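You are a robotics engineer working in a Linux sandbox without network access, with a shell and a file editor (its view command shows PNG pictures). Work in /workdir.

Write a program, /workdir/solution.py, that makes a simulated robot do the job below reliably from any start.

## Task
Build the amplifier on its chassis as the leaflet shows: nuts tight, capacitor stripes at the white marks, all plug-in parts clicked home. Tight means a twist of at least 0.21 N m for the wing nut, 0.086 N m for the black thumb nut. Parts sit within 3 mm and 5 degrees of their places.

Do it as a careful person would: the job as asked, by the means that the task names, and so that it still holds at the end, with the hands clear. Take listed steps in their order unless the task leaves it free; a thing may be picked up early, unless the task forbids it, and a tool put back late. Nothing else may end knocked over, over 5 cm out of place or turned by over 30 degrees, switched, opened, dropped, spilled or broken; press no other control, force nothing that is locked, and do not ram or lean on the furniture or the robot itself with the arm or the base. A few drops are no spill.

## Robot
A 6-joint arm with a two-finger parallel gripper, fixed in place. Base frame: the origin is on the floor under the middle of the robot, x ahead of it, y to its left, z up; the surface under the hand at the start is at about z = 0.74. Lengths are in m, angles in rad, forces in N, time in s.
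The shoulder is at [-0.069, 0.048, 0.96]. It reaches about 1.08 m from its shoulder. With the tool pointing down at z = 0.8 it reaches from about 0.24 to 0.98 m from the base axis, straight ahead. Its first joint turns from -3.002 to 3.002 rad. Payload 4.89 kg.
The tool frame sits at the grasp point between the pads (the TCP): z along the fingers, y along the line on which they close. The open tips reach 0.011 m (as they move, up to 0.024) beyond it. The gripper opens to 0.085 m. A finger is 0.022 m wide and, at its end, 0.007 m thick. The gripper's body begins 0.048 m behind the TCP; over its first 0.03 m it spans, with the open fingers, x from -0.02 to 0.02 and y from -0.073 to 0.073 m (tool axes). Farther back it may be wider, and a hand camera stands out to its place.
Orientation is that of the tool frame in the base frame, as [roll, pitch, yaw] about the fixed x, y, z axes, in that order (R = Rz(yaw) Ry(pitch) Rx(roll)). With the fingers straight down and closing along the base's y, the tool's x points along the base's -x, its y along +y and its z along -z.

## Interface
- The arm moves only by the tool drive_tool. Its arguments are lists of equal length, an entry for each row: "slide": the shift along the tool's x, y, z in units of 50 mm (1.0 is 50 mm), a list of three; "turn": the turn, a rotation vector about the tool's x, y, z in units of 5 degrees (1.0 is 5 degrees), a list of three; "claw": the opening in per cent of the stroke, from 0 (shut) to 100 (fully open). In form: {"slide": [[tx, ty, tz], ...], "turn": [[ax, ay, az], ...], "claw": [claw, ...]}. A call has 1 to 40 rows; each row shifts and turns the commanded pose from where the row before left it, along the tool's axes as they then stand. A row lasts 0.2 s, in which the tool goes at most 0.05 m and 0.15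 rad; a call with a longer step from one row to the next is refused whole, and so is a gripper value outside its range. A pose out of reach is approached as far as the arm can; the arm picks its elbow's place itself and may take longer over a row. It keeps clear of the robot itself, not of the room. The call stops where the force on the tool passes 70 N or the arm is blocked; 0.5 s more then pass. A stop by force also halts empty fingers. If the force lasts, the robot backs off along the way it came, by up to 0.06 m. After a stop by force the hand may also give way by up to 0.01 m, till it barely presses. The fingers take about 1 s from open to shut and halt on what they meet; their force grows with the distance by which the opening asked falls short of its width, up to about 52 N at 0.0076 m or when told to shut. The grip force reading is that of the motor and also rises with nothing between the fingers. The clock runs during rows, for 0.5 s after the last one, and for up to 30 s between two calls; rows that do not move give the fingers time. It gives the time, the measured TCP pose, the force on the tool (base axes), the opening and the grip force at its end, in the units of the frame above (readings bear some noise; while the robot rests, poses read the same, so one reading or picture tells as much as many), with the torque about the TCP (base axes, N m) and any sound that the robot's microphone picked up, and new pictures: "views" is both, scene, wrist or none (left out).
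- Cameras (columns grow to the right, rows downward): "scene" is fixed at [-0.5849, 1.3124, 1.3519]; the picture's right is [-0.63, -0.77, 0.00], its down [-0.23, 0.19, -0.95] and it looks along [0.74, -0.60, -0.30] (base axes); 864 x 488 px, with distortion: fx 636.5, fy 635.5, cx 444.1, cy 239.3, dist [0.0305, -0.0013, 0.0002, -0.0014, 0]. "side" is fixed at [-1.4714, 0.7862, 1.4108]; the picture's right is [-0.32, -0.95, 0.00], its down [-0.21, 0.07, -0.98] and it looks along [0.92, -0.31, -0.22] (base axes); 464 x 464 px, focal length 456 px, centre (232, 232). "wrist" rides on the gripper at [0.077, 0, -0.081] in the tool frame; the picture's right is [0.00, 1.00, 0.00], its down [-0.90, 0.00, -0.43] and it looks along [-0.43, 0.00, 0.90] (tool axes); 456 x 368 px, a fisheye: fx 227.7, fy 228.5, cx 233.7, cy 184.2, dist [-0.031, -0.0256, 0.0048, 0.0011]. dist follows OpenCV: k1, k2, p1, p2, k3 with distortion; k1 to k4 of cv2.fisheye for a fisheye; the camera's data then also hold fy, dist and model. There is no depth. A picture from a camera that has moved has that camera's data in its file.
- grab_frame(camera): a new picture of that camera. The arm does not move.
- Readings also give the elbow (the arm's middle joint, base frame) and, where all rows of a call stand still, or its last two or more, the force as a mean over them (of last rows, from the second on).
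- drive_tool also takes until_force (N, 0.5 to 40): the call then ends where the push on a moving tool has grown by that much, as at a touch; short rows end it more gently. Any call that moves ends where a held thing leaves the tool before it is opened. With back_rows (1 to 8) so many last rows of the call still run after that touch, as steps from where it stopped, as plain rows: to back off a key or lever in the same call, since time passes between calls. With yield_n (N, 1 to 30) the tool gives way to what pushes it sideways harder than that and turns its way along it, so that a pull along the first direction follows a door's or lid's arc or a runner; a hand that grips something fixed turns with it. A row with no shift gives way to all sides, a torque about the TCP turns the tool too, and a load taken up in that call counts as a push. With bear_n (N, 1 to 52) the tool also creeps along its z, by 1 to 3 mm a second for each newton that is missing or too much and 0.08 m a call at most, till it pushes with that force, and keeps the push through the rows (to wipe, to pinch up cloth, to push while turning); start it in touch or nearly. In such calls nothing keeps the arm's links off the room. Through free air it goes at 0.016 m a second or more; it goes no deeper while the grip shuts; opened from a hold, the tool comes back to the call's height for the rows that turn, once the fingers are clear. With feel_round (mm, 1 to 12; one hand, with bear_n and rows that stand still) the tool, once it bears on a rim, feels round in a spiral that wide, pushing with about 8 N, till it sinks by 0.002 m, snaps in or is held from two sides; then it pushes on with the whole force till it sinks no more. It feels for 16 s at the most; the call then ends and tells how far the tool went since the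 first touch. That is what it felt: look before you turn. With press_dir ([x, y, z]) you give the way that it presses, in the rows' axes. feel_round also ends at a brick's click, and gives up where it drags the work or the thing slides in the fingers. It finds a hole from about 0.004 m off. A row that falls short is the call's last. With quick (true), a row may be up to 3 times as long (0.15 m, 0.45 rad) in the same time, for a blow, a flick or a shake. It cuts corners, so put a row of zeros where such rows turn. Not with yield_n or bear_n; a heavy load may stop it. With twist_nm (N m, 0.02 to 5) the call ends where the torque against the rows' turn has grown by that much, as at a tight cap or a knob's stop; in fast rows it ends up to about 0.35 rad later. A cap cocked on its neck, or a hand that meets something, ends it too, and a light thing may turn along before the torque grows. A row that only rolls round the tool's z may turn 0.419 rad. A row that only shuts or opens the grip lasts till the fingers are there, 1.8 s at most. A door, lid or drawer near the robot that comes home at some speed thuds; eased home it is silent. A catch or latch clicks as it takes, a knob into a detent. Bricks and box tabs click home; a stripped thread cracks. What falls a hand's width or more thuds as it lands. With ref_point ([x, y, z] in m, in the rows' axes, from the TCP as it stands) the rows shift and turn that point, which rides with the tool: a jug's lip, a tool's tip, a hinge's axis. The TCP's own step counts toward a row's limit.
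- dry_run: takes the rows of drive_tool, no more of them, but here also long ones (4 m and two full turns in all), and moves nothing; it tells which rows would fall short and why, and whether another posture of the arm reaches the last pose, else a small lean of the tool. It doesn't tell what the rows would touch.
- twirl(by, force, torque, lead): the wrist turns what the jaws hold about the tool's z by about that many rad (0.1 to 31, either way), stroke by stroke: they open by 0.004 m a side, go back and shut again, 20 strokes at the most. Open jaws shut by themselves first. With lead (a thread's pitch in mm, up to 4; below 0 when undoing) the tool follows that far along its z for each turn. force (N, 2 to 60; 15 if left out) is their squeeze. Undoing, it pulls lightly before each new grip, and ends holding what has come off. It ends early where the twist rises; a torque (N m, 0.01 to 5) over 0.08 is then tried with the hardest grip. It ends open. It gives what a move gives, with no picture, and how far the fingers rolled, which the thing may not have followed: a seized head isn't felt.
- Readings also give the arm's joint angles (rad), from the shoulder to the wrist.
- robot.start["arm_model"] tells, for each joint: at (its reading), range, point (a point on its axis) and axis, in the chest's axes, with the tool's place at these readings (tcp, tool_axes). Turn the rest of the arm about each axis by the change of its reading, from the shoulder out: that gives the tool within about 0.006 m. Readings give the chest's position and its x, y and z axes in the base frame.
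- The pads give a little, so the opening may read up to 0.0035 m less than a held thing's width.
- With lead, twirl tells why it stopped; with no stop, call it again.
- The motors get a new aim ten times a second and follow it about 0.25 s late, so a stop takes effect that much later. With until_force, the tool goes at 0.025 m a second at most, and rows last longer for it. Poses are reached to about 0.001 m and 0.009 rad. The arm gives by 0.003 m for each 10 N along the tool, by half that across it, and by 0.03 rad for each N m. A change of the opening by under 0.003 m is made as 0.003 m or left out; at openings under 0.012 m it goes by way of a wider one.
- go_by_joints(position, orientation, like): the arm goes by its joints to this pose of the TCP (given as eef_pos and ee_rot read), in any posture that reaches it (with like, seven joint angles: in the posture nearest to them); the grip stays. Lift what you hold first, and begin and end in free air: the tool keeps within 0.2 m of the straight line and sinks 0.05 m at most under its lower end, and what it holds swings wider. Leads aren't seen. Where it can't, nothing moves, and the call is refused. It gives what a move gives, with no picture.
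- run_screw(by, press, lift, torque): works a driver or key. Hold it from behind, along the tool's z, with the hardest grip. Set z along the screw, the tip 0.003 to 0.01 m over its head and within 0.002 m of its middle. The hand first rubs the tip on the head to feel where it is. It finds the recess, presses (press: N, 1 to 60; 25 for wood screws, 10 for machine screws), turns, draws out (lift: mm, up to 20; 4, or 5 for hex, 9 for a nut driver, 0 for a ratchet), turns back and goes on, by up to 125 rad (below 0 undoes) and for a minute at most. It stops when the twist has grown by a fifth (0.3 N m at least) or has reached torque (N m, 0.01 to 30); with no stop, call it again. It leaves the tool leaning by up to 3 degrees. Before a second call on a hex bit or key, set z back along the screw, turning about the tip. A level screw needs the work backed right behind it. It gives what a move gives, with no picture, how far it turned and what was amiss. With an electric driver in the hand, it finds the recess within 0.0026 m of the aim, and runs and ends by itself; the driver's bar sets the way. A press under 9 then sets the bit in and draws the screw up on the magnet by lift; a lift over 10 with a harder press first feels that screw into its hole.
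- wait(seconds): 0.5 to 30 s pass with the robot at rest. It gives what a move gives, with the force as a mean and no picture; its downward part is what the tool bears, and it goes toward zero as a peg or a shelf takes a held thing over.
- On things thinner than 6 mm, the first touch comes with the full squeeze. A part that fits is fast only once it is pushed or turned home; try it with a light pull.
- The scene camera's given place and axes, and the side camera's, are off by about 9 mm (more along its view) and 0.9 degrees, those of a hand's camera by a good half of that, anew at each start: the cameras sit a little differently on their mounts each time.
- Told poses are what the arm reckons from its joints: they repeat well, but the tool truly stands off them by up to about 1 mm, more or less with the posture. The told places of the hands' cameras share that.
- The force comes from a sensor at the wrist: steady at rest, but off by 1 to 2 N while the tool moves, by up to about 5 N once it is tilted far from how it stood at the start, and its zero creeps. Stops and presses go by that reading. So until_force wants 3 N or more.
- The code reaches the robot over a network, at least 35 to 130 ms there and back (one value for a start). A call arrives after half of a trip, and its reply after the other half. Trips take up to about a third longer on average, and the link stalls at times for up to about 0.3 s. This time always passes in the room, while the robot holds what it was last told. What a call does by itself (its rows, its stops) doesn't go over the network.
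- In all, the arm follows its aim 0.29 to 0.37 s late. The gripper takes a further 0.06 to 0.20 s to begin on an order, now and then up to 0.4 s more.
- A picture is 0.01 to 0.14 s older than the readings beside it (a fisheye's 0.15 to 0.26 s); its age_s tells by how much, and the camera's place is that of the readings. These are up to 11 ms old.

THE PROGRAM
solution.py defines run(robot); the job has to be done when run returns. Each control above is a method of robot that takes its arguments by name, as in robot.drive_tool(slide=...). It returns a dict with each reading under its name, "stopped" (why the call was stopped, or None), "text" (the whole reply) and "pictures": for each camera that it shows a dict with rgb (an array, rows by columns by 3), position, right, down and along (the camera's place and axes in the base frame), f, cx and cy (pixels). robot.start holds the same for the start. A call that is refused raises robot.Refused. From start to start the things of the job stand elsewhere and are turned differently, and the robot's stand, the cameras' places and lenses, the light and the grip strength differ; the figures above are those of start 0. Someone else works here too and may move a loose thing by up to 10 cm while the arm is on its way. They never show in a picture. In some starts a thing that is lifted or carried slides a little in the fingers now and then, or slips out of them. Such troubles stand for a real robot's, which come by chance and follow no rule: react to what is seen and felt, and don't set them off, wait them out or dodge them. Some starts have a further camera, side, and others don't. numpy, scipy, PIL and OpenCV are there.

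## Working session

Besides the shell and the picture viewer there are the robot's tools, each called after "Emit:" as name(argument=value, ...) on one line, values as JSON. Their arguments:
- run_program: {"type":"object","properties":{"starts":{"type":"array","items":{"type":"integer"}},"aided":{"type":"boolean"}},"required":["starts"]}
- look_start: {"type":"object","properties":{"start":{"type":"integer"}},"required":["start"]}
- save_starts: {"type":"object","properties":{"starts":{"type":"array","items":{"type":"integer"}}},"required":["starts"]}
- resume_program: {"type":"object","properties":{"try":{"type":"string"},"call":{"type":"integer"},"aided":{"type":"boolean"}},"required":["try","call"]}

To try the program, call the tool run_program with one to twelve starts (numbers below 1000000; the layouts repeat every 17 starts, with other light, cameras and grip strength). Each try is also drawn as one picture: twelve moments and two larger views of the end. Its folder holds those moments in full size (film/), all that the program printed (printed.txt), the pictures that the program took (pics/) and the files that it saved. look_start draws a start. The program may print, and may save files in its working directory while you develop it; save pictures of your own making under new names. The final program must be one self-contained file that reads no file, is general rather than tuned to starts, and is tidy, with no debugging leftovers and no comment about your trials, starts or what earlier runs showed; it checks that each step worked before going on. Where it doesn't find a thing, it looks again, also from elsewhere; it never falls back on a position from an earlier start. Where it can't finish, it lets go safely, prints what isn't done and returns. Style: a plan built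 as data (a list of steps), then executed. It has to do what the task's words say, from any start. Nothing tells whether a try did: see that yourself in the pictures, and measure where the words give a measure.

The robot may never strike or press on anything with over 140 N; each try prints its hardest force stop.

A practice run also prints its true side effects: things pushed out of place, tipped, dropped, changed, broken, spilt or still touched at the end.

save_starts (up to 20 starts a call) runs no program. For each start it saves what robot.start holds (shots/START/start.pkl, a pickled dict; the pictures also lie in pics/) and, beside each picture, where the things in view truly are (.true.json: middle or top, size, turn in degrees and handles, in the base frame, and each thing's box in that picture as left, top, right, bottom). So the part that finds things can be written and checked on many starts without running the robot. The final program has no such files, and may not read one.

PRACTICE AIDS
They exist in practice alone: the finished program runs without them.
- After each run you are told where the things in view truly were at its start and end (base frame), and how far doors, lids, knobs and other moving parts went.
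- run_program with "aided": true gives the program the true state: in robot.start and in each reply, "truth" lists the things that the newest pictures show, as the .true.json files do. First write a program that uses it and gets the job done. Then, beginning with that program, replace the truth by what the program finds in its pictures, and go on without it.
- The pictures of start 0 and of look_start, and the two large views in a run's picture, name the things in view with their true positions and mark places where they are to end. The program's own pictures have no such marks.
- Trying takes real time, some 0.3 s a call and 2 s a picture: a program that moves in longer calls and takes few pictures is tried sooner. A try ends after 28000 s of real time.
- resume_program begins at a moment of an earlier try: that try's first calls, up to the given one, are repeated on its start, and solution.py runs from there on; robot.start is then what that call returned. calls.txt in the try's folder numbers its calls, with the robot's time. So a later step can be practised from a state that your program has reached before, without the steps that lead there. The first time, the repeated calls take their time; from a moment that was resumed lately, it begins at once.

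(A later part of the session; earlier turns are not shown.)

Emit:
run_program(starts=[129,130,131,133,134,135,137,138,141,142,144,149])

```text
start 129: the program ran to its end; ended at 2770 s after 1489 calls; force stops 0; side effects: none; picture: runs/066_start129/film.png
truly, at the start (base frame, m): rubber pad middle [0.111, 0.675, 0.762], turned -41.0 degrees; ring transformer middle [0.252, 0.64, 0.755], turned -37.0 degrees; clamp disc middle [0.168, 0.739, 0.762], turned -41.0 degrees; green main board middle [0.836, 0.477, 0.753], turned -37.0 degrees; wing nut middle [0.449, 0.685, 0.746], turned -109.0 degrees; black thumb nut middle [0.229, 0.507, 0.748], turned -153.0 degrees; black thumb nut middle [-0.009, 0.621, 0.748], turned 144.0 degrees; yellow fuse cover middle [0.804, 0.228, 0.749], turned -153.0 degrees; blue relay middle [0.131, 0.87, 0.746], turned -165.0 degrees; striped capacitor middle [0.713, 0.182, 0.752], turned 77.0 degrees; striped capacitor middle [0.651, 0.435, 0.752], turned 32.0 degrees; red amplifier card middle [0.503, 0.201, 0.747], turned -33.0 degrees; red amplifier card middle [0.463, 0.253, 0.747], turned 83.0 degrees; blue control board middle [0.616, 0.362, 0.755], turned 92.0 degrees; grey ribbed knob middle [0.688, 0.132, 0.748], turned -33.0 degrees; grey ribbed knob middle [0.85, 0.187, 0.748], turned -128.0 degrees
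truly, at the end (base frame, m): rubber pad middle [0.333, 0.57, 0.75], turned -24.0 degrees; ring transformer middle [0.333, 0.571, 0.767], turned -53.0 degrees; clamp disc middle [0.334, 0.571, 0.784], turned -72.0 degrees; green main board middle [0.45, 0.454, 0.773], turned -45.0 degrees; wing nut middle [0.333, 0.571, 0.794], turned 80.0 degrees; black thumb nut middle [0.425, 0.565, 0.772], turned 146.0 degrees; black thumb nut middle [0.475, 0.343, 0.772], turned -37.0 degrees; yellow fuse cover middle [0.382, 0.48, 0.772], turned 135.0 degrees; blue relay middle [0.423, 0.521, 0.776], turned 135.0 degrees; striped capacitor middle [0.411, 0.437, 0.782], turned -45.0 degrees; striped capacitor middle [0.468, 0.493, 0.782], turned -44.0 degrees; red amplifier card middle [0.495, 0.452, 0.784], turned -45.0 degrees; red amplifier card middle [0.522, 0.425, 0.785], turned -45.0 degrees; blue control board middle [0.459, 0.398, 0.778], turned -45.0 degrees; grey ribbed knob middle [0.462, 0.394, 0.792], turned -41.0 degrees; grey ribbed knob middle [0.445, 0.412, 0.792], turned -112.0 degrees
Done: rubber pad on the bolt.
Done: ring transformer on the pad.
Done: clamp disc on the transformer.
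Done: wing nut.
Done: main board on the studs.
Done: back thumb nut.
Done: front thumb nut.
Done: back fuse.
Done: front fuse.
Setback: the relay does not come up in the fingers.
Done: relay.
Done: fuse cover.
Done: back capacitor.
Done: front capacitor.
Done: left amplifier card.
Done: right amplifier card.
Done: control board.
Done: left grey knob.
Done: middle grey knob.
Done: orange knob.
The amplifier is built.

start 130: the program ran to its end; ended at 3099 s after 1538 calls; force stops 0; side effects: none; picture: runs/066_start130/film.png
truly, at the start (base frame, m): rubber pad middle [0.23, 0.688, 0.762], turned -33.0 degrees; ring transformer middle [0.35, 0.393, 0.755], turned -19.0 degrees; clamp disc middle [0.277, 0.76, 0.762], turned -33.0 degrees; green main board middle [0.885, 0.45, 0.753], turned 165.0 degrees; wing nut middle [0.299, 0.626, 0.748], turned -40.0 degrees; black thumb nut middle [0.106, 0.68, 0.748], turned 133.0 degrees; black thumb nut middle [0.199, 0.796, 0.748], turned -76.0 degrees; yellow fuse cover middle [0.768, 0.024, 0.749], turned -132.0 degrees; blue relay middle [0.228, 0.584, 0.746], turned 36.0 degrees; striped capacitor middle [0.673, 0.021, 0.752], turned -141.0 degrees; striped capacitor middle [0.752, 0.264, 0.752], turned 137.0 degrees; red amplifier card middle [0.865, 0.136, 0.747], turned -42.0 degrees; red amplifier card middle [0.806, 0.259, 0.747], turned 0.0 degrees; blue control board middle [0.437, 0.18, 0.755], turned 98.0 degrees; grey ribbed knob middle [0.911, 0.245, 0.748], turned -138.0 degrees; grey ribbed knob middle [0.629, 0.046, 0.748], turned 157.0 degrees
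truly, at the end (base frame, m): rubber pad middle [0.402, 0.57, 0.75], turned -3.0 degrees; ring transformer middle [0.402, 0.57, 0.767], turned -19.0 degrees; clamp disc middle [0.402, 0.57, 0.784], turned -50.0 degrees; green main board middle [0.519, 0.453, 0.773], turned -45.0 degrees; wing nut middle [0.403, 0.57, 0.794], turned -87.0 degrees; black thumb nut middle [0.545, 0.342, 0.772], turned -123.0 degrees; black thumb nut middle [0.495, 0.564, 0.772], turned 94.0 degrees; yellow fuse cover middle [0.451, 0.479, 0.772], turned -135.0 degrees; blue relay middle [0.492, 0.52, 0.776], turned -45.0 degrees; striped capacitor middle [0.48, 0.436, 0.783], turned -45.0 degrees; striped capacitor middle [0.536, 0.492, 0.782], turned -45.0 degrees; red amplifier card middle [0.564, 0.451, 0.785], turned -44.0 degrees; red amplifier card middle [0.59, 0.424, 0.785], turned -45.0 degrees; blue control board middle [0.527, 0.397, 0.778], turned -45.0 degrees; grey ribbed knob middle [0.531, 0.393, 0.792], turned -153.0 degrees; grey ribbed knob middle [0.513, 0.411, 0.792], turned 171.0 degrees
Done: rubber pad on the bolt.
Done: ring transformer on the pad.
Done: clamp disc on the transformer.
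Done: wing nut.
Done: main board on the studs.
Done: back thumb nut.
Done: front thumb nut.
Done: back fuse.
Done: front fuse.
Done: relay.
Done: fuse cover.
Done: back capacitor.
Done: front capacitor.
Done: left amplifier card.
Setback: the arm stopped: stopped in row 14: the held thing left the tool; the commanded pose is now the measured one.
Done: right amplifier card.
Done: control board.
Done: left grey knob.
Done: middle grey knob.
Done: orange knob.
The amplifier is built.

start 131: the program ran to its end; ended at 3053 s after 1535 calls; force stops 0; side effects: none; picture: runs/066_start131/film.png
truly, at the start (base frame, m): rubber pad middle [0.112, 0.638, 0.762], turned -59.0 degrees; ring transformer middle [0.263, 0.284, 0.755], turned 4.0 degrees; clamp disc middle [0.185, 0.683, 0.762], turned -59.0 degrees; green main board middle [0.795, 0.31, 0.753], turned -138.0 degrees; wing nut middle [0.406, 0.635, 0.746], turned 20.0 degrees; black thumb nut middle [0.211, 0.613, 0.748], turned 51.0 degrees; black thumb nut middle [0.268, 0.642, 0.748], turned -63.0 degrees; yellow fuse cover middle [0.733, 0.069, 0.749], turned -32.0 degrees; blue relay middle [0.262, 0.744, 0.746], turned -146.0 degrees; striped capacitor middle [0.518, 0.077, 0.752], turned -62.0 degrees; striped capacitor middle [0.596, 0.1, 0.752], turned 71.0 degrees; red amplifier card middle [0.249, 0.4, 0.747], turned 43.0 degrees; red amplifier card middle [0.681, 0.222, 0.747], turned 6.0 degrees; blue control board middle [0.657, 0.347, 0.755], turned -137.0 degrees; grey ribbed knob middle [0.758, 0.127, 0.748], turned 78.0 degrees; grey ribbed knob middle [0.719, 0.146, 0.748], turned 66.0 degrees
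truly, at the end (base frame, m): rubber pad middle [0.334, 0.5, 0.75], turned -45.0 degrees; ring transformer middle [0.334, 0.501, 0.767], turned 19.0 degrees; clamp disc middle [0.334, 0.5, 0.784], turned -90.0 degrees; green main board middle [0.451, 0.384, 0.773], turned -45.0 degrees; wing nut middle [0.333, 0.5, 0.794], turned -77.0 degrees; black thumb nut middle [0.425, 0.495, 0.772], turned 6.0 degrees; black thumb nut middle [0.475, 0.273, 0.772], turned 98.0 degrees; yellow fuse cover middle [0.383, 0.409, 0.772], turned -45.0 degrees; blue relay middle [0.424, 0.45, 0.776], turned 135.0 degrees; striped capacitor middle [0.468, 0.422, 0.782], turned -46.0 degrees; striped capacitor middle [0.412, 0.366, 0.783], turned -44.0 degrees; red amplifier card middle [0.496, 0.381, 0.784], turned -45.0 degrees; red amplifier card middle [0.522, 0.354, 0.784], turned -45.0 degrees; blue control board middle [0.459, 0.327, 0.778], turned -45.0 degrees; grey ribbed knob middle [0.445, 0.341, 0.792], turned 71.0 degrees; grey ribbed knob middle [0.462, 0.323, 0.792], turned 51.0 degrees
Done: rubber pad on the bolt.
Done: ring transformer on the pad.
Done: clamp disc on the transformer.
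Done: wing nut.
Done: main board on the studs.
Done: back thumb nut.
Done: front thumb nut.
Done: back fuse.
Done: front fuse.
Done: relay.
Done: fuse cover.
Done: back capacitor.
Done: front capacitor.
Done: left amplifier card.
Done: right amplifier card.
Done: control board.
Done: left grey knob.
Done: middle grey knob.
Done: orange knob.
The amplifier is built.

start 133: the program ran to its end; ended at 2546 s after 1374 calls; force stops 0; side effects: none; picture: runs/066_start133/film.png
truly, at the start (base frame, m): rubber pad middle [0.12, 0.582, 0.762], turned -44.0 degrees; ring transformer middle [0.29, 0.796, 0.755], turned -180.0 degrees; clamp disc middle [0.18, 0.645, 0.762], turned -44.0 degrees; green main board middle [0.818, 0.35, 0.753], turned -158.0 degrees; wing nut middle [0.163, 0.494, 0.746], turned 69.0 degrees; black thumb nut middle [0.068, 0.616, 0.748], turned -27.0 degrees; black thumb nut middle [0.197, 0.768, 0.75], turned -11.0 degrees; yellow fuse cover middle [0.716, 0.189, 0.749], turned 146.0 degrees; blue relay middle [0.237, 0.682, 0.746], turned -168.0 degrees; striped capacitor middle [0.61, 0.002, 0.752], turned 173.0 degrees; striped capacitor middle [0.56, 0.066, 0.752], turned 68.0 degrees; red amplifier card middle [0.289, 0.326, 0.747], turned -86.0 degrees; red amplifier card middle [0.543, 0.485, 0.747], turned -39.0 degrees; blue control board middle [0.329, 0.211, 0.755], turned 129.0 degrees; grey ribbed knob middle [0.555, -0.104, 0.748], turned 76.0 degrees; grey ribbed knob middle [0.446, 0.196, 0.748], turned 103.0 degrees
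truly, at the end (base frame, m): rubber pad middle [0.333, 0.5, 0.75], turned -31.0 degrees; ring transformer middle [0.333, 0.501, 0.767], turned 165.0 degrees; clamp disc middle [0.333, 0.5, 0.784], turned -60.0 degrees; green main board middle [0.45, 0.383, 0.773], turned -45.0 degrees; wing nut middle [0.333, 0.5, 0.794], turned -85.0 degrees; black thumb nut middle [0.425, 0.494, 0.772], turned -163.0 degrees; black thumb nut middle [0.474, 0.272, 0.772], turned -125.0 degrees; yellow fuse cover middle [0.382, 0.409, 0.772], turned 135.0 degrees; blue relay middle [0.423, 0.45, 0.776], turned -45.0 degrees; striped capacitor middle [0.468, 0.422, 0.782], turned -53.0 degrees; striped capacitor middle [0.411, 0.366, 0.782], turned -51.0 degrees; red amplifier card middle [0.522, 0.354, 0.784], turned -45.0 degrees; red amplifier card middle [0.495, 0.381, 0.784], turned -45.0 degrees; blue control board middle [0.458, 0.327, 0.778], turned -45.0 degrees; grey ribbed knob middle [0.444, 0.341, 0.792], turned 110.0 degrees; grey ribbed knob middle [0.462, 0.323, 0.792], turned 72.0 degrees
Done: rubber pad on the bolt.
Done: ring transformer on the pad.
Done: clamp disc on the transformer.
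Done: wing nut.
Done: main board on the studs.
Done: back thumb nut.
Done: front thumb nut.
Done: back fuse.
Done: front fuse.
Done: relay.
Done: fuse cover.
Done: back capacitor.
Done: front capacitor.
Done: left amplifier card.
Done: right amplifier card.
Done: control board.
Done: left grey knob.
Done: middle grey knob.
Done: orange knob.
The amplifier is built.

start 134: the program ran to its end; ended at 3005 s after 1554 calls; force stops 0; side effects: none; picture: runs/066_start134/film.png
truly, at the start (base frame, m): rubber pad middle [0.185, 0.609, 0.762], turned -41.0 degrees; ring transformer middle [0.261, 0.787, 0.755], turned 78.0 degrees; clamp disc middle [0.242, 0.673, 0.762], turned -41.0 degrees; green main board middle [0.862, 0.278, 0.753], turned 36.0 degrees; wing nut middle [0.413, 0.607, 0.746], turned 8.0 degrees; black thumb nut middle [0.13, 0.555, 0.748], turned -15.0 degrees; black thumb nut middle [0.157, 0.713, 0.748], turned -172.0 degrees; yellow fuse cover middle [0.686, 0.186, 0.749], turned -51.0 degrees; blue relay middle [0.059, 0.477, 0.746], turned 30.0 degrees; striped capacitor middle [0.38, 0.13, 0.752], turned 136.0 degrees; striped capacitor middle [0.588, 0.054, 0.752], turned 65.0 degrees; red amplifier card middle [0.597, 0.44, 0.747], turned -85.0 degrees; red amplifier card middle [0.723, 0.386, 0.747], turned -145.0 degrees; blue control board middle [0.535, 0.482, 0.755], turned 144.0 degrees; grey ribbed knob middle [0.5, 0.12, 0.748], turned 61.0 degrees; grey ribbed knob middle [0.612, 0.317, 0.748], turned -100.0 degrees
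truly, at the end (base frame, m): rubber pad middle [0.333, 0.5, 0.75], turned -59.0 degrees; ring transformer middle [0.333, 0.5, 0.767], turned 62.0 degrees; clamp disc middle [0.333, 0.5, 0.784], turned -60.0 degrees; green main board middle [0.45, 0.383, 0.773], turned -45.0 degrees; wing nut middle [0.333, 0.5, 0.794], turned 81.0 degrees; black thumb nut middle [0.425, 0.494, 0.772], turned -30.0 degrees; black thumb nut middle [0.474, 0.272, 0.772], turned -81.0 degrees; yellow fuse cover middle [0.382, 0.408, 0.772], turned -135.0 degrees; blue relay middle [0.423, 0.45, 0.776], turned -45.0 degrees; striped capacitor middle [0.467, 0.422, 0.782], turned -45.0 degrees; striped capacitor middle [0.411, 0.365, 0.782], turned -44.0 degrees; red amplifier card middle [0.522, 0.354, 0.784], turned -45.0 degrees; red amplifier card middle [0.495, 0.381, 0.784], turned -45.0 degrees; blue control board middle [0.458, 0.327, 0.778], turned -45.0 degrees; grey ribbed knob middle [0.444, 0.341, 0.792], turned 64.0 degrees; grey ribbed knob middle [0.462, 0.323, 0.792], turned -127.0 degrees
Setback: the arm stopped: stopped in row 9: the held thing left the tool; the commanded pose is now the measured one.
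Done: rubber pad on the bolt.
Done: ring transformer on the pad.
Done: clamp disc on the transformer.
Done: wing nut.
Done: main board on the studs.
Done: back thumb nut.
Done: front thumb nut.
Done: back fuse.
Done: front fuse.
Done: relay.
Done: fuse cover.
Setback: the arm stopped: stopped in row 4: the held thing left the tool; the commanded pose is now the measured one.
Setback: the arm stopped: stopped in row 32: the held thing left the tool; the commanded pose is now the measured one.
Done: back capacitor.
Done: front capacitor.
Done: left amplifier card.
Done: right amplifier card.
Done: control board.
Done: left grey knob.
Setback: the arm stopped: stopped in row 4: the held thing left the tool; the commanded pose is now the measured one.
Done: middle grey knob.
Done: orange knob.
The amplifier is built.

start 135: the program ran to its end; ended at 2787 s after 1448 calls; force stops 0; side effects: none; picture: runs/066_start135/film.png
truly, at the start (base frame, m): rubber pad middle [0.464, 0.327, 0.762], turned -92.0 degrees; ring transformer middle [0.383, -0.145, 0.755], turned -94.0 degrees; clamp disc middle [0.55, 0.324, 0.762], turned -92.0 degrees; green main board middle [0.812, -0.285, 0.753], turned 175.0 degrees; wing nut middle [0.674, 0.129, 0.746], turned 108.0 degrees; black thumb nut middle [0.296, 0.348, 0.748], turned 165.0 degrees; black thumb nut middle [0.624, 0.277, 0.75], turned -118.0 degrees; white ceramic fuse middle [0.477, -0.469, 0.753], turned -83.0 degrees; white ceramic fuse middle [0.509, -0.465, 0.753], turned -83.0 degrees; yellow fuse cover middle [0.718, -0.477, 0.749], turned -133.0 degrees; blue relay middle [0.682, 0.204, 0.746], turned 138.0 degrees; striped capacitor middle [0.397, -0.306, 0.752], turned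 -23.0 degrees; striped capacitor middle [0.611, -0.282, 0.752], turned 16.0 degrees; red amplifier card middle [0.408, 0.017, 0.747], turned -111.0 degrees; red amplifier card middle [0.675, -0.158, 0.747], turned -6.0 degrees; blue control board middle [0.509, -0.377, 0.755], turned -26.0 degrees
truly, at the end (base frame, m): rubber pad middle [0.539, 0.118, 0.75], turned -152.0 degrees; ring transformer middle [0.538, 0.118, 0.767], turned -49.0 degrees; clamp disc middle [0.539, 0.118, 0.784], turned -105.0 degrees; green main board middle [0.538, -0.047, 0.773], turned -90.0 degrees; wing nut middle [0.538, 0.118, 0.794], turned 53.0 degrees; black thumb nut middle [0.599, 0.049, 0.772], turned 109.0 degrees; black thumb nut middle [0.477, -0.143, 0.772], turned 143.0 degrees; yellow fuse cover middle [0.508, 0.019, 0.772], turned -180.0 degrees; blue relay middle [0.566, 0.019, 0.776], turned -90.0 degrees; striped capacitor middle [0.498, -0.032, 0.783], turned -81.0 degrees; striped capacitor middle [0.578, -0.032, 0.782], turned -90.0 degrees; red amplifier card middle [0.568, -0.119, 0.784], turned -90.0 degrees; red amplifier card middle [0.568, -0.081, 0.784], turned -90.0 degrees; blue control board middle [0.504, -0.093, 0.778], turned -90.0 degrees; grey ribbed knob middle [0.504, -0.073, 0.792], turned -157.0 degrees; grey ribbed knob middle [0.504, -0.098, 0.792], turned 112.0 degrees
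Done: rubber pad on the bolt.
Done: ring transformer on the pad.
Done: clamp disc on the transformer.
Done: wing nut.
Done: main board on the studs.
Done: back thumb nut.
Done: front thumb nut.
Done: back fuse.
Done: front fuse.
Done: relay.
Done: fuse cover.
Done: back capacitor.
Done: front capacitor.
Done: left amplifier card.
Done: right amplifier card.
Setback: the control board has slid in the fingers.
Done: control board.
Setback: the grey knob stopped -1.1 mm over its seat.
Done: left grey knob.
Done: middle grey knob.
Done: orange knob.
The amplifier is built.

start 137: the program ran to its end; ended at 3150 s after 1607 calls; force stops 0; side effects: none; picture: runs/066_start137/film.png
truly, at the start (base frame, m): rubber pad middle [0.301, 0.594, 0.762], turned -54.0 degrees; ring transformer middle [0.352, 0.395, 0.755], turned -1.0 degrees; clamp disc middle [0.371, 0.645, 0.762], turned -54.0 degrees; green main board middle [0.985, 0.293, 0.753], turned 98.0 degrees; wing nut middle [0.439, 0.622, 0.746], turned 25.0 degrees; black thumb nut middle [0.286, 0.523, 0.748], turned -171.0 degrees; black thumb nut middle [0.188, 0.499, 0.748], turned -159.0 degrees; yellow fuse cover middle [0.556, 0.229, 0.749], turned 11.0 degrees; blue relay middle [0.371, 0.539, 0.746], turned 98.0 degrees; striped capacitor middle [0.768, 0.152, 0.752], turned 40.0 degrees; striped capacitor middle [0.784, 0.216, 0.752], turned -96.0 degrees; red amplifier card middle [0.727, 0.266, 0.747], turned 141.0 degrees; red amplifier card middle [0.477, 0.274, 0.747], turned 97.0 degrees; blue control board middle [0.612, -0.007, 0.755], turned -30.0 degrees; grey ribbed knob middle [0.896, 0.117, 0.748], turned 97.0 degrees; grey ribbed knob middle [0.868,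 0.087, 0.748], turned 3.0 degrees
truly, at the end (base frame, m): rubber pad middle [0.475, 0.5, 0.75], turned -113.0 degrees; ring transformer middle [0.474, 0.5, 0.767], turned -1.0 degrees; clamp disc middle [0.474, 0.501, 0.784], turned -57.0 degrees; green main board middle [0.591, 0.384, 0.773], turned -45.0 degrees; wing nut middle [0.474, 0.5, 0.794], turned -101.0 degrees; black thumb nut middle [0.616, 0.272, 0.772], turned 52.0 degrees; black thumb nut middle [0.566, 0.494, 0.772], turned -80.0 degrees; yellow fuse cover middle [0.523, 0.409, 0.772], turned -45.0 degrees; blue relay middle [0.564, 0.45, 0.776], turned -45.0 degrees; striped capacitor middle [0.552, 0.366, 0.782], turned -46.0 degrees; striped capacitor middle [0.608, 0.423, 0.782], turned -46.0 degrees; red amplifier card middle [0.636, 0.381, 0.784], turned -45.0 degrees; red amplifier card middle [0.663, 0.354, 0.784], turned -45.0 degrees; blue control board middle [0.599, 0.327, 0.778], turned -45.0 degrees; grey ribbed knob middle [0.585, 0.341, 0.792], turned 97.0 degrees; grey ribbed knob middle [0.603, 0.324, 0.792], turned -12.0 degrees
Done: rubber pad on the bolt.
Done: ring transformer on the pad.
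Done: clamp disc on the transformer.
Setback: the arm stopped: stopped in row 40: the held thing left the tool; the commanded pose is now the measured one.
Setback: the wing nut does not come up in the fingers.
Setback: the wing nut does not come up in the fingers.
Setback: the wing nut does not come up in the fingers.
Setback: the wing nut does not come up in the fingers.
Done: wing nut.
Done: main board on the studs.
Done: back thumb nut.
Done: front thumb nut.
Done: back fuse.
Done: front fuse.
Done: relay.
Done: fuse cover.
Done: back capacitor.
Done: front capacitor.
Done: left amplifier card.
Done: right amplifier card.
Done: control board.
Done: left grey knob.
Done: middle grey knob.
Done: orange knob.
The amplifier is built.

start 138: the program ran to its end; ended at 2639 s after 1383 calls; force stops 0; side effects: none; picture: runs/066_start138/film.png
truly, at the start (base frame, m): rubber pad middle [0.339, 0.521, 0.762], turned -24.0 degrees; ring transformer middle [0.306, 0.374, 0.755], turned -64.0 degrees; clamp disc middle [0.374, 0.599, 0.762], turned -24.0 degrees; green main board middle [0.936, 0.368, 0.753], turned 166.0 degrees; wing nut middle [0.462, 0.641, 0.746], turned 99.0 degrees; black thumb nut middle [0.249, 0.459, 0.748], turned -46.0 degrees; black thumb nut middle [0.243, 0.522, 0.748], turned 9.0 degrees; yellow fuse cover middle [0.88, 0.181, 0.749], turned 69.0 degrees; blue relay middle [0.288, 0.671, 0.746], turned -2.0 degrees; striped capacitor middle [0.569, -0.028, 0.752], turned 135.0 degrees; striped capacitor middle [0.805, 0.243, 0.76], turned -116.0 degrees; red amplifier card middle [0.407, 0.275, 0.747], turned 64.0 degrees; red amplifier card middle [0.788, 0.089, 0.747], turned 126.0 degrees; blue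 control board middle [0.725, 0.23, 0.755], turned -69.0 degrees; grey ribbed knob middle [0.854, 0.113, 0.748], turned -167.0 degrees; grey ribbed knob middle [0.919, 0.055, 0.748], turned 167.0 degrees
truly, at the end (base frame, m): rubber pad middle [0.439, 0.464, 0.75], turned -69.0 degrees; ring transformer middle [0.439, 0.465, 0.767], turned -63.0 degrees; clamp disc middle [0.439, 0.465, 0.784], turned -26.0 degrees; green main board middle [0.556, 0.348, 0.773], turned -45.0 degrees; wing nut middle [0.439, 0.464, 0.794], turned -87.0 degrees; black thumb nut middle [0.531, 0.459, 0.772], turned 9.0 degrees; black thumb nut middle [0.581, 0.237, 0.772], turned 8.0 degrees; yellow fuse cover middle [0.488, 0.374, 0.772], turned 45.0 degrees; blue relay middle [0.529, 0.415, 0.776], turned 135.0 degrees; striped capacitor middle [0.574, 0.387, 0.783], turned -46.0 degrees; striped capacitor middle [0.517, 0.331, 0.782], turned -45.0 degrees; red amplifier card middle [0.628, 0.319, 0.784], turned -45.0 degrees; red amplifier card middle [0.601, 0.346, 0.784], turned -45.0 degrees; blue control board middle [0.564, 0.292, 0.778], turned -45.0 degrees; grey ribbed knob middle [0.55, 0.306, 0.792], turned -165.0 degrees; grey ribbed knob middle [0.568, 0.288, 0.792], turned 146.0 degrees
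Done: rubber pad on the bolt.
Done: ring transformer on the pad.
Done: clamp disc on the transformer.
Done: wing nut.
Done: main board on the studs.
Done: back thumb nut.
Done: front thumb nut.
Done: back fuse.
Done: front fuse.
Done: relay.
Done: fuse cover.
Done: back capacitor.
Done: front capacitor.
Done: left amplifier card.
Done: right amplifier card.
Done: control board.
Done: left grey knob.
Done: middle grey knob.
Done: orange knob.
The amplifier is built.

start 141: the program ran to its end; ended at 2652 s after 1427 calls; force stops 0; side effects: none; picture: runs/066_start141/film.png
truly, at the start (base frame, m): rubber pad middle [0.268, 0.56, 0.762], turned -41.0 degrees; ring transformer middle [0.177, 0.472, 0.755], turned -150.0 degrees; clamp disc middle [0.325, 0.625, 0.762], turned -41.0 degrees; green main board middle [0.901, 0.312, 0.753], turned 123.0 degrees; wing nut middle [0.545, 0.545, 0.746], turned 64.0 degrees; black thumb nut middle [0.09, 0.598, 0.748], turned -25.0 degrees; black thumb nut middle [0.211, 0.421, 0.748], turned -135.0 degrees; yellow fuse cover middle [0.721, -0.078, 0.749], turned 110.0 degrees; blue relay middle [0.42, 0.632, 0.746], turned 101.0 degrees; striped capacitor middle [0.709, 0.118, 0.752], turned 43.0 degrees; striped capacitor middle [0.838, 0.134, 0.752], turned -49.0 degrees; red amplifier card middle [0.84, -0.038, 0.747], turned -73.0 degrees; red amplifier card middle [0.728, 0.034, 0.747], turned 87.0 degrees; blue control board middle [0.445, 0.186, 0.755], turned -40.0 degrees; grey ribbed knob middle [0.561, 0.115, 0.748], turned 44.0 degrees; grey ribbed knob middle [0.468, 0.096, 0.748], turned -168.0 degrees
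truly, at the end (base frame, m): rubber pad middle [0.438, 0.465, 0.75], turned -100.0 degrees; ring transformer middle [0.438, 0.465, 0.767], turned -172.0 degrees; clamp disc middle [0.438, 0.465, 0.784], turned -58.0 degrees; green main board middle [0.555, 0.349, 0.773], turned -45.0 degrees; wing nut middle [0.438, 0.465, 0.794], turned -99.0 degrees; black thumb nut middle [0.58, 0.237, 0.772], turned -97.0 degrees; black thumb nut middle [0.53, 0.459, 0.772], turned 129.0 degrees; yellow fuse cover middle [0.487, 0.374, 0.772], turned 45.0 degrees; blue relay middle [0.528, 0.415, 0.776], turned 135.0 degrees; striped capacitor middle [0.573, 0.388, 0.782], turned -46.0 degrees; striped capacitor middle [0.517, 0.331, 0.782], turned -45.0 degrees; red amplifier card middle [0.627, 0.32, 0.784], turned -45.0 degrees; red amplifier card middle [0.6, 0.346, 0.784], turned -45.0 degrees; blue control board middle [0.564, 0.292, 0.778], turned -45.0 degrees; grey ribbed knob middle [0.55, 0.306, 0.792], turned 44.0 degrees; grey ribbed knob middle [0.568, 0.289, 0.792], turned 178.0 degrees
Done: rubber pad on the bolt.
Done: ring transformer on the pad.
Done: clamp disc on the transformer.
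Done: wing nut.
Done: main board on the studs.
Done: back thumb nut.
Done: front thumb nut.
Done: back fuse.
Done: front fuse.
Done: relay.
Done: fuse cover.
Done: back capacitor.
Done: front capacitor.
Done: left amplifier card.
Done: right amplifier card.
Done: control board.
Done: left grey knob.
Done: middle grey knob.
Done: orange knob.
The amplifier is built.

start 142: the program ran to its end; ended at 2953 s after 1543 calls; force stops 0; side effects: none; picture: runs/066_start142/film.png
truly, at the start (base frame, m): rubber pad middle [0.283, 0.55, 0.762], turned -43.0 degrees; ring transformer middle [0.347, 0.223, 0.755], turned -62.0 degrees; clamp disc middle [0.342, 0.613, 0.762], turned -43.0 degrees; green main board middle [0.953, 0.202, 0.753], turned 36.0 degrees; wing nut middle [0.438, 0.542, 0.746], turned 54.0 degrees; black thumb nut middle [0.275, 0.432, 0.748], turned 148.0 degrees; black thumb nut middle [0.26, 0.63, 0.748], turned -56.0 degrees; white ceramic fuse middle [0.817, -0.05, 0.753], turned -64.0 degrees; white ceramic fuse middle [0.845, -0.035, 0.753], turned -64.0 degrees; yellow fuse cover middle [1.049, 0.034, 0.749], turned 12.0 degrees; blue relay middle [0.294, 0.365, 0.746], turned 59.0 degrees; striped capacitor middle [0.733, -0.091, 0.752], turned -112.0 degrees; striped capacitor middle [0.74, 0.06, 0.752], turned 67.0 degrees; red amplifier card middle [0.651, 0.027, 0.747], turned 54.0 degrees; red amplifier card middle [0.83, 0.062, 0.747], turned 74.0 degrees; blue control board middle [0.722, 0.202, 0.755], turned 128.0 degrees
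truly, at the end (base frame, m): rubber pad middle [0.475, 0.43, 0.75], turned -102.0 degrees; ring transformer middle [0.475, 0.43, 0.767], turned -32.0 degrees; clamp disc middle [0.475, 0.429, 0.784], turned -75.0 degrees; green main board middle [0.592, 0.313, 0.773], turned -45.0 degrees; wing nut middle [0.474, 0.43, 0.794], turned -91.0 degrees; black thumb nut middle [0.566, 0.424, 0.772], turned -141.0 degrees; black thumb nut middle [0.615, 0.202, 0.772], turned 104.0 degrees; yellow fuse cover middle [0.524, 0.338, 0.772], turned -44.0 degrees; blue relay middle [0.565, 0.379, 0.776], turned -45.0 degrees; striped capacitor middle [0.553, 0.295, 0.782], turned -46.0 degrees; striped capacitor middle [0.609, 0.352, 0.783], turned -45.0 degrees; red amplifier card middle [0.637, 0.31, 0.785], turned -45.0 degrees; red amplifier card middle [0.664, 0.283, 0.784], turned -45.0 degrees; blue control board middle [0.6, 0.256, 0.778], turned -45.0 degrees; grey ribbed knob middle [0.603, 0.253, 0.792], turned 128.0 degrees; grey ribbed knob middle [0.586, 0.27, 0.792], turned 139.0 degrees
Done: rubber pad on the bolt.
Done: ring transformer on the pad.
Done: clamp disc on the transformer.
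Done: wing nut.
Done: main board on the studs.
Done: back thumb nut.
Done: front thumb nut.
Done: back fuse.
Done: front fuse.
Done: relay.
Done: fuse cover.
Done: back capacitor.
Done: front capacitor.
Done: left amplifier card.
Done: right amplifier card.
Done: control board.
Done: left grey knob.
Done: middle grey knob.
Done: orange knob.
The amplifier is built.

start 144: the program ran to its end; ended at 3730 s after 1805 calls; force stops 0; side effects: none; picture: runs/066_start144/film.png
truly, at the start (base frame, m): rubber pad middle [0.313, 0.695, 0.762], turned -38.0 degrees; ring transformer middle [0.1, 0.587, 0.755], turned -149.0 degrees; clamp disc middle [0.366, 0.763, 0.762], turned -38.0 degrees; green main board middle [0.908, 0.396, 0.753], turned 29.0 degrees; wing nut middle [0.448, 0.712, 0.746], turned -170.0 degrees; black thumb nut middle [0.29, 0.569, 0.748], turned -86.0 degrees; black thumb nut middle [0.179, 0.646, 0.748], turned 42.0 degrees; white ceramic fuse middle [0.605, 0.132, 0.753], turned -76.0 degrees; yellow fuse cover middle [0.796, 0.129, 0.749], turned -62.0 degrees; blue relay middle [0.137, 0.706, 0.746], turned -141.0 degrees; striped capacitor middle [0.705, 0.199, 0.752], turned -68.0 degrees; striped capacitor middle [0.781, 0.286, 0.752], turned -112.0 degrees; red amplifier card middle [0.467, 0.348, 0.747], turned 28.0 degrees; red amplifier card middle [0.681, 0.24, 0.753], turned -30.0 degrees; blue control board middle [0.719, 0.443, 0.755], turned -46.0 degrees; grey ribbed knob middle [0.498, 0.214, 0.748], turned -112.0 degrees
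truly, at the end (base frame, m): rubber pad middle [0.404, 0.57, 0.75], turned -11.0 degrees; ring transformer middle [0.403, 0.571, 0.767], turned -179.0 degrees; clamp disc middle [0.403, 0.571, 0.784], turned -53.0 degrees; green main board middle [0.52, 0.455, 0.773], turned -45.0 degrees; wing nut middle [0.403, 0.57, 0.794], turned -89.0 degrees; black thumb nut middle [0.495, 0.565, 0.772], turned 33.0 degrees; black thumb nut middle [0.545, 0.343, 0.772], turned -115.0 degrees; yellow fuse cover middle [0.452, 0.48, 0.772], turned -135.0 degrees; blue relay middle [0.493, 0.521, 0.776], turned 135.0 degrees; striped capacitor middle [0.538, 0.494, 0.782], turned -44.0 degrees; striped capacitor middle [0.481, 0.437, 0.782], turned -45.0 degrees; red amplifier card middle [0.565, 0.452, 0.784], turned -44.0 degrees; red amplifier card middle [0.592, 0.426, 0.784], turned -45.0 degrees; blue control board middle [0.529, 0.398, 0.778], turned -45.0 degrees; grey ribbed knob middle [0.533, 0.395, 0.792], turned -141.0 degrees; grey ribbed knob middle [0.515, 0.412, 0.792], turned 1.0 degrees
Done: rubber pad on the bolt.
Done: ring transformer on the pad.
Done: clamp disc on the transformer.
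Setback: the arm stopped: stopped in row 4: the held thing left the tool; the commanded pose is now the measured one.
Setback: the wing nut does not come up in the fingers.
Setback: the wing nut does not come up in the fingers.
Setback: the wing nut does not come up in the fingers.
Done: wing nut.
Done: main board on the studs.
Done: back thumb nut.
Done: front thumb nut.
Done: back fuse.
Done: front fuse.
Setback: the arm stopped: stopped in row 9: the held thing left the tool; the commanded pose is now the measured one.
Done: relay.
Done: fuse cover.
Done: back capacitor.
Done: front capacitor.
Done: left amplifier card.
Done: right amplifier card.
Done: control board.
Done: left grey knob.
Done: middle grey knob.
Done: orange knob.
The amplifier is built.

start 149: the program ran to its end; ended at 2457 s after 1385 calls; force stops 0; side effects: none; picture: runs/066_start149/film.png
truly, at the start (base frame, m): rubber pad middle [0.204, 0.677, 0.762], turned -48.0 degrees; ring transformer middle [0.37, 0.784, 0.755], turned -68.0 degrees; clamp disc middle [0.268, 0.735, 0.762], turned -48.0 degrees; green main board middle [0.925, 0.377, 0.753], turned -133.0 degrees; wing nut middle [0.31, 0.68, 0.746], turned 130.0 degrees; black thumb nut middle [0.136, 0.485, 0.748], turned -146.0 degrees; black thumb nut middle [0.122, 0.63, 0.75], turned -35.0 degrees; yellow fuse cover middle [0.727, 0.334, 0.749], turned -148.0 degrees; blue relay middle [0.184, 0.595, 0.746], turned 36.0 degrees; striped capacitor middle [0.614, 0.167, 0.752], turned -55.0 degrees; striped capacitor middle [0.552, 0.234, 0.752], turned 17.0 degrees; red amplifier card middle [0.817, 0.125, 0.747], turned -159.0 degrees; red amplifier card middle [0.73, 0.06, 0.747], turned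 -50.0 degrees; blue control board middle [0.43, 0.186, 0.755], turned -47.0 degrees; grey ribbed knob middle [0.673, 0.271, 0.748], turned -99.0 degrees; grey ribbed knob middle [0.701, 0.413, 0.748], turned 28.0 degrees
truly, at the end (base frame, m): rubber pad middle [0.369, 0.607, 0.75], turned -21.0 degrees; ring transformer middle [0.368, 0.607, 0.767], turned -83.0 degrees; clamp disc middle [0.368, 0.607, 0.784], turned -62.0 degrees; green main board middle [0.485, 0.49, 0.773], turned -45.0 degrees; wing nut middle [0.368, 0.606, 0.794], turned -100.0 degrees; black thumb nut middle [0.46, 0.601, 0.772], turned 164.0 degrees; black thumb nut middle [0.509, 0.379, 0.772], turned -142.0 degrees; yellow fuse cover middle [0.417, 0.516, 0.772], turned 135.0 degrees; blue relay middle [0.458, 0.557, 0.776], turned -45.0 degrees; striped capacitor middle [0.446, 0.473, 0.782], turned -45.0 degrees; striped capacitor middle [0.503, 0.529, 0.782], turned -45.0 degrees; red amplifier card middle [0.53, 0.488, 0.784], turned -45.0 degrees; red amplifier card middle [0.556, 0.461, 0.784], turned -45.0 degrees; blue control board middle [0.493, 0.434, 0.778], turned -45.0 degrees; grey ribbed knob middle [0.479, 0.448, 0.792], turned -113.0 degrees; grey ribbed knob middle [0.497, 0.43, 0.792], turned -18.0 degrees
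Done: rubber pad on the bolt.
Done: ring transformer on the pad.
Done: clamp disc on the transformer.
Done: wing nut.
Done: main board on the studs.
Done: back thumb nut.
Done: front thumb nut.
Done: back fuse.
Done: front fuse.
Done: relay.
Done: fuse cover.
Done: back capacitor.
Done: front capacitor.
Done: left amplifier card.
Done: right amplifier card.
Done: control board.
Done: left grey knob.
Done: middle grey knob.
Done: orange knob.
The amplifier is built.
```

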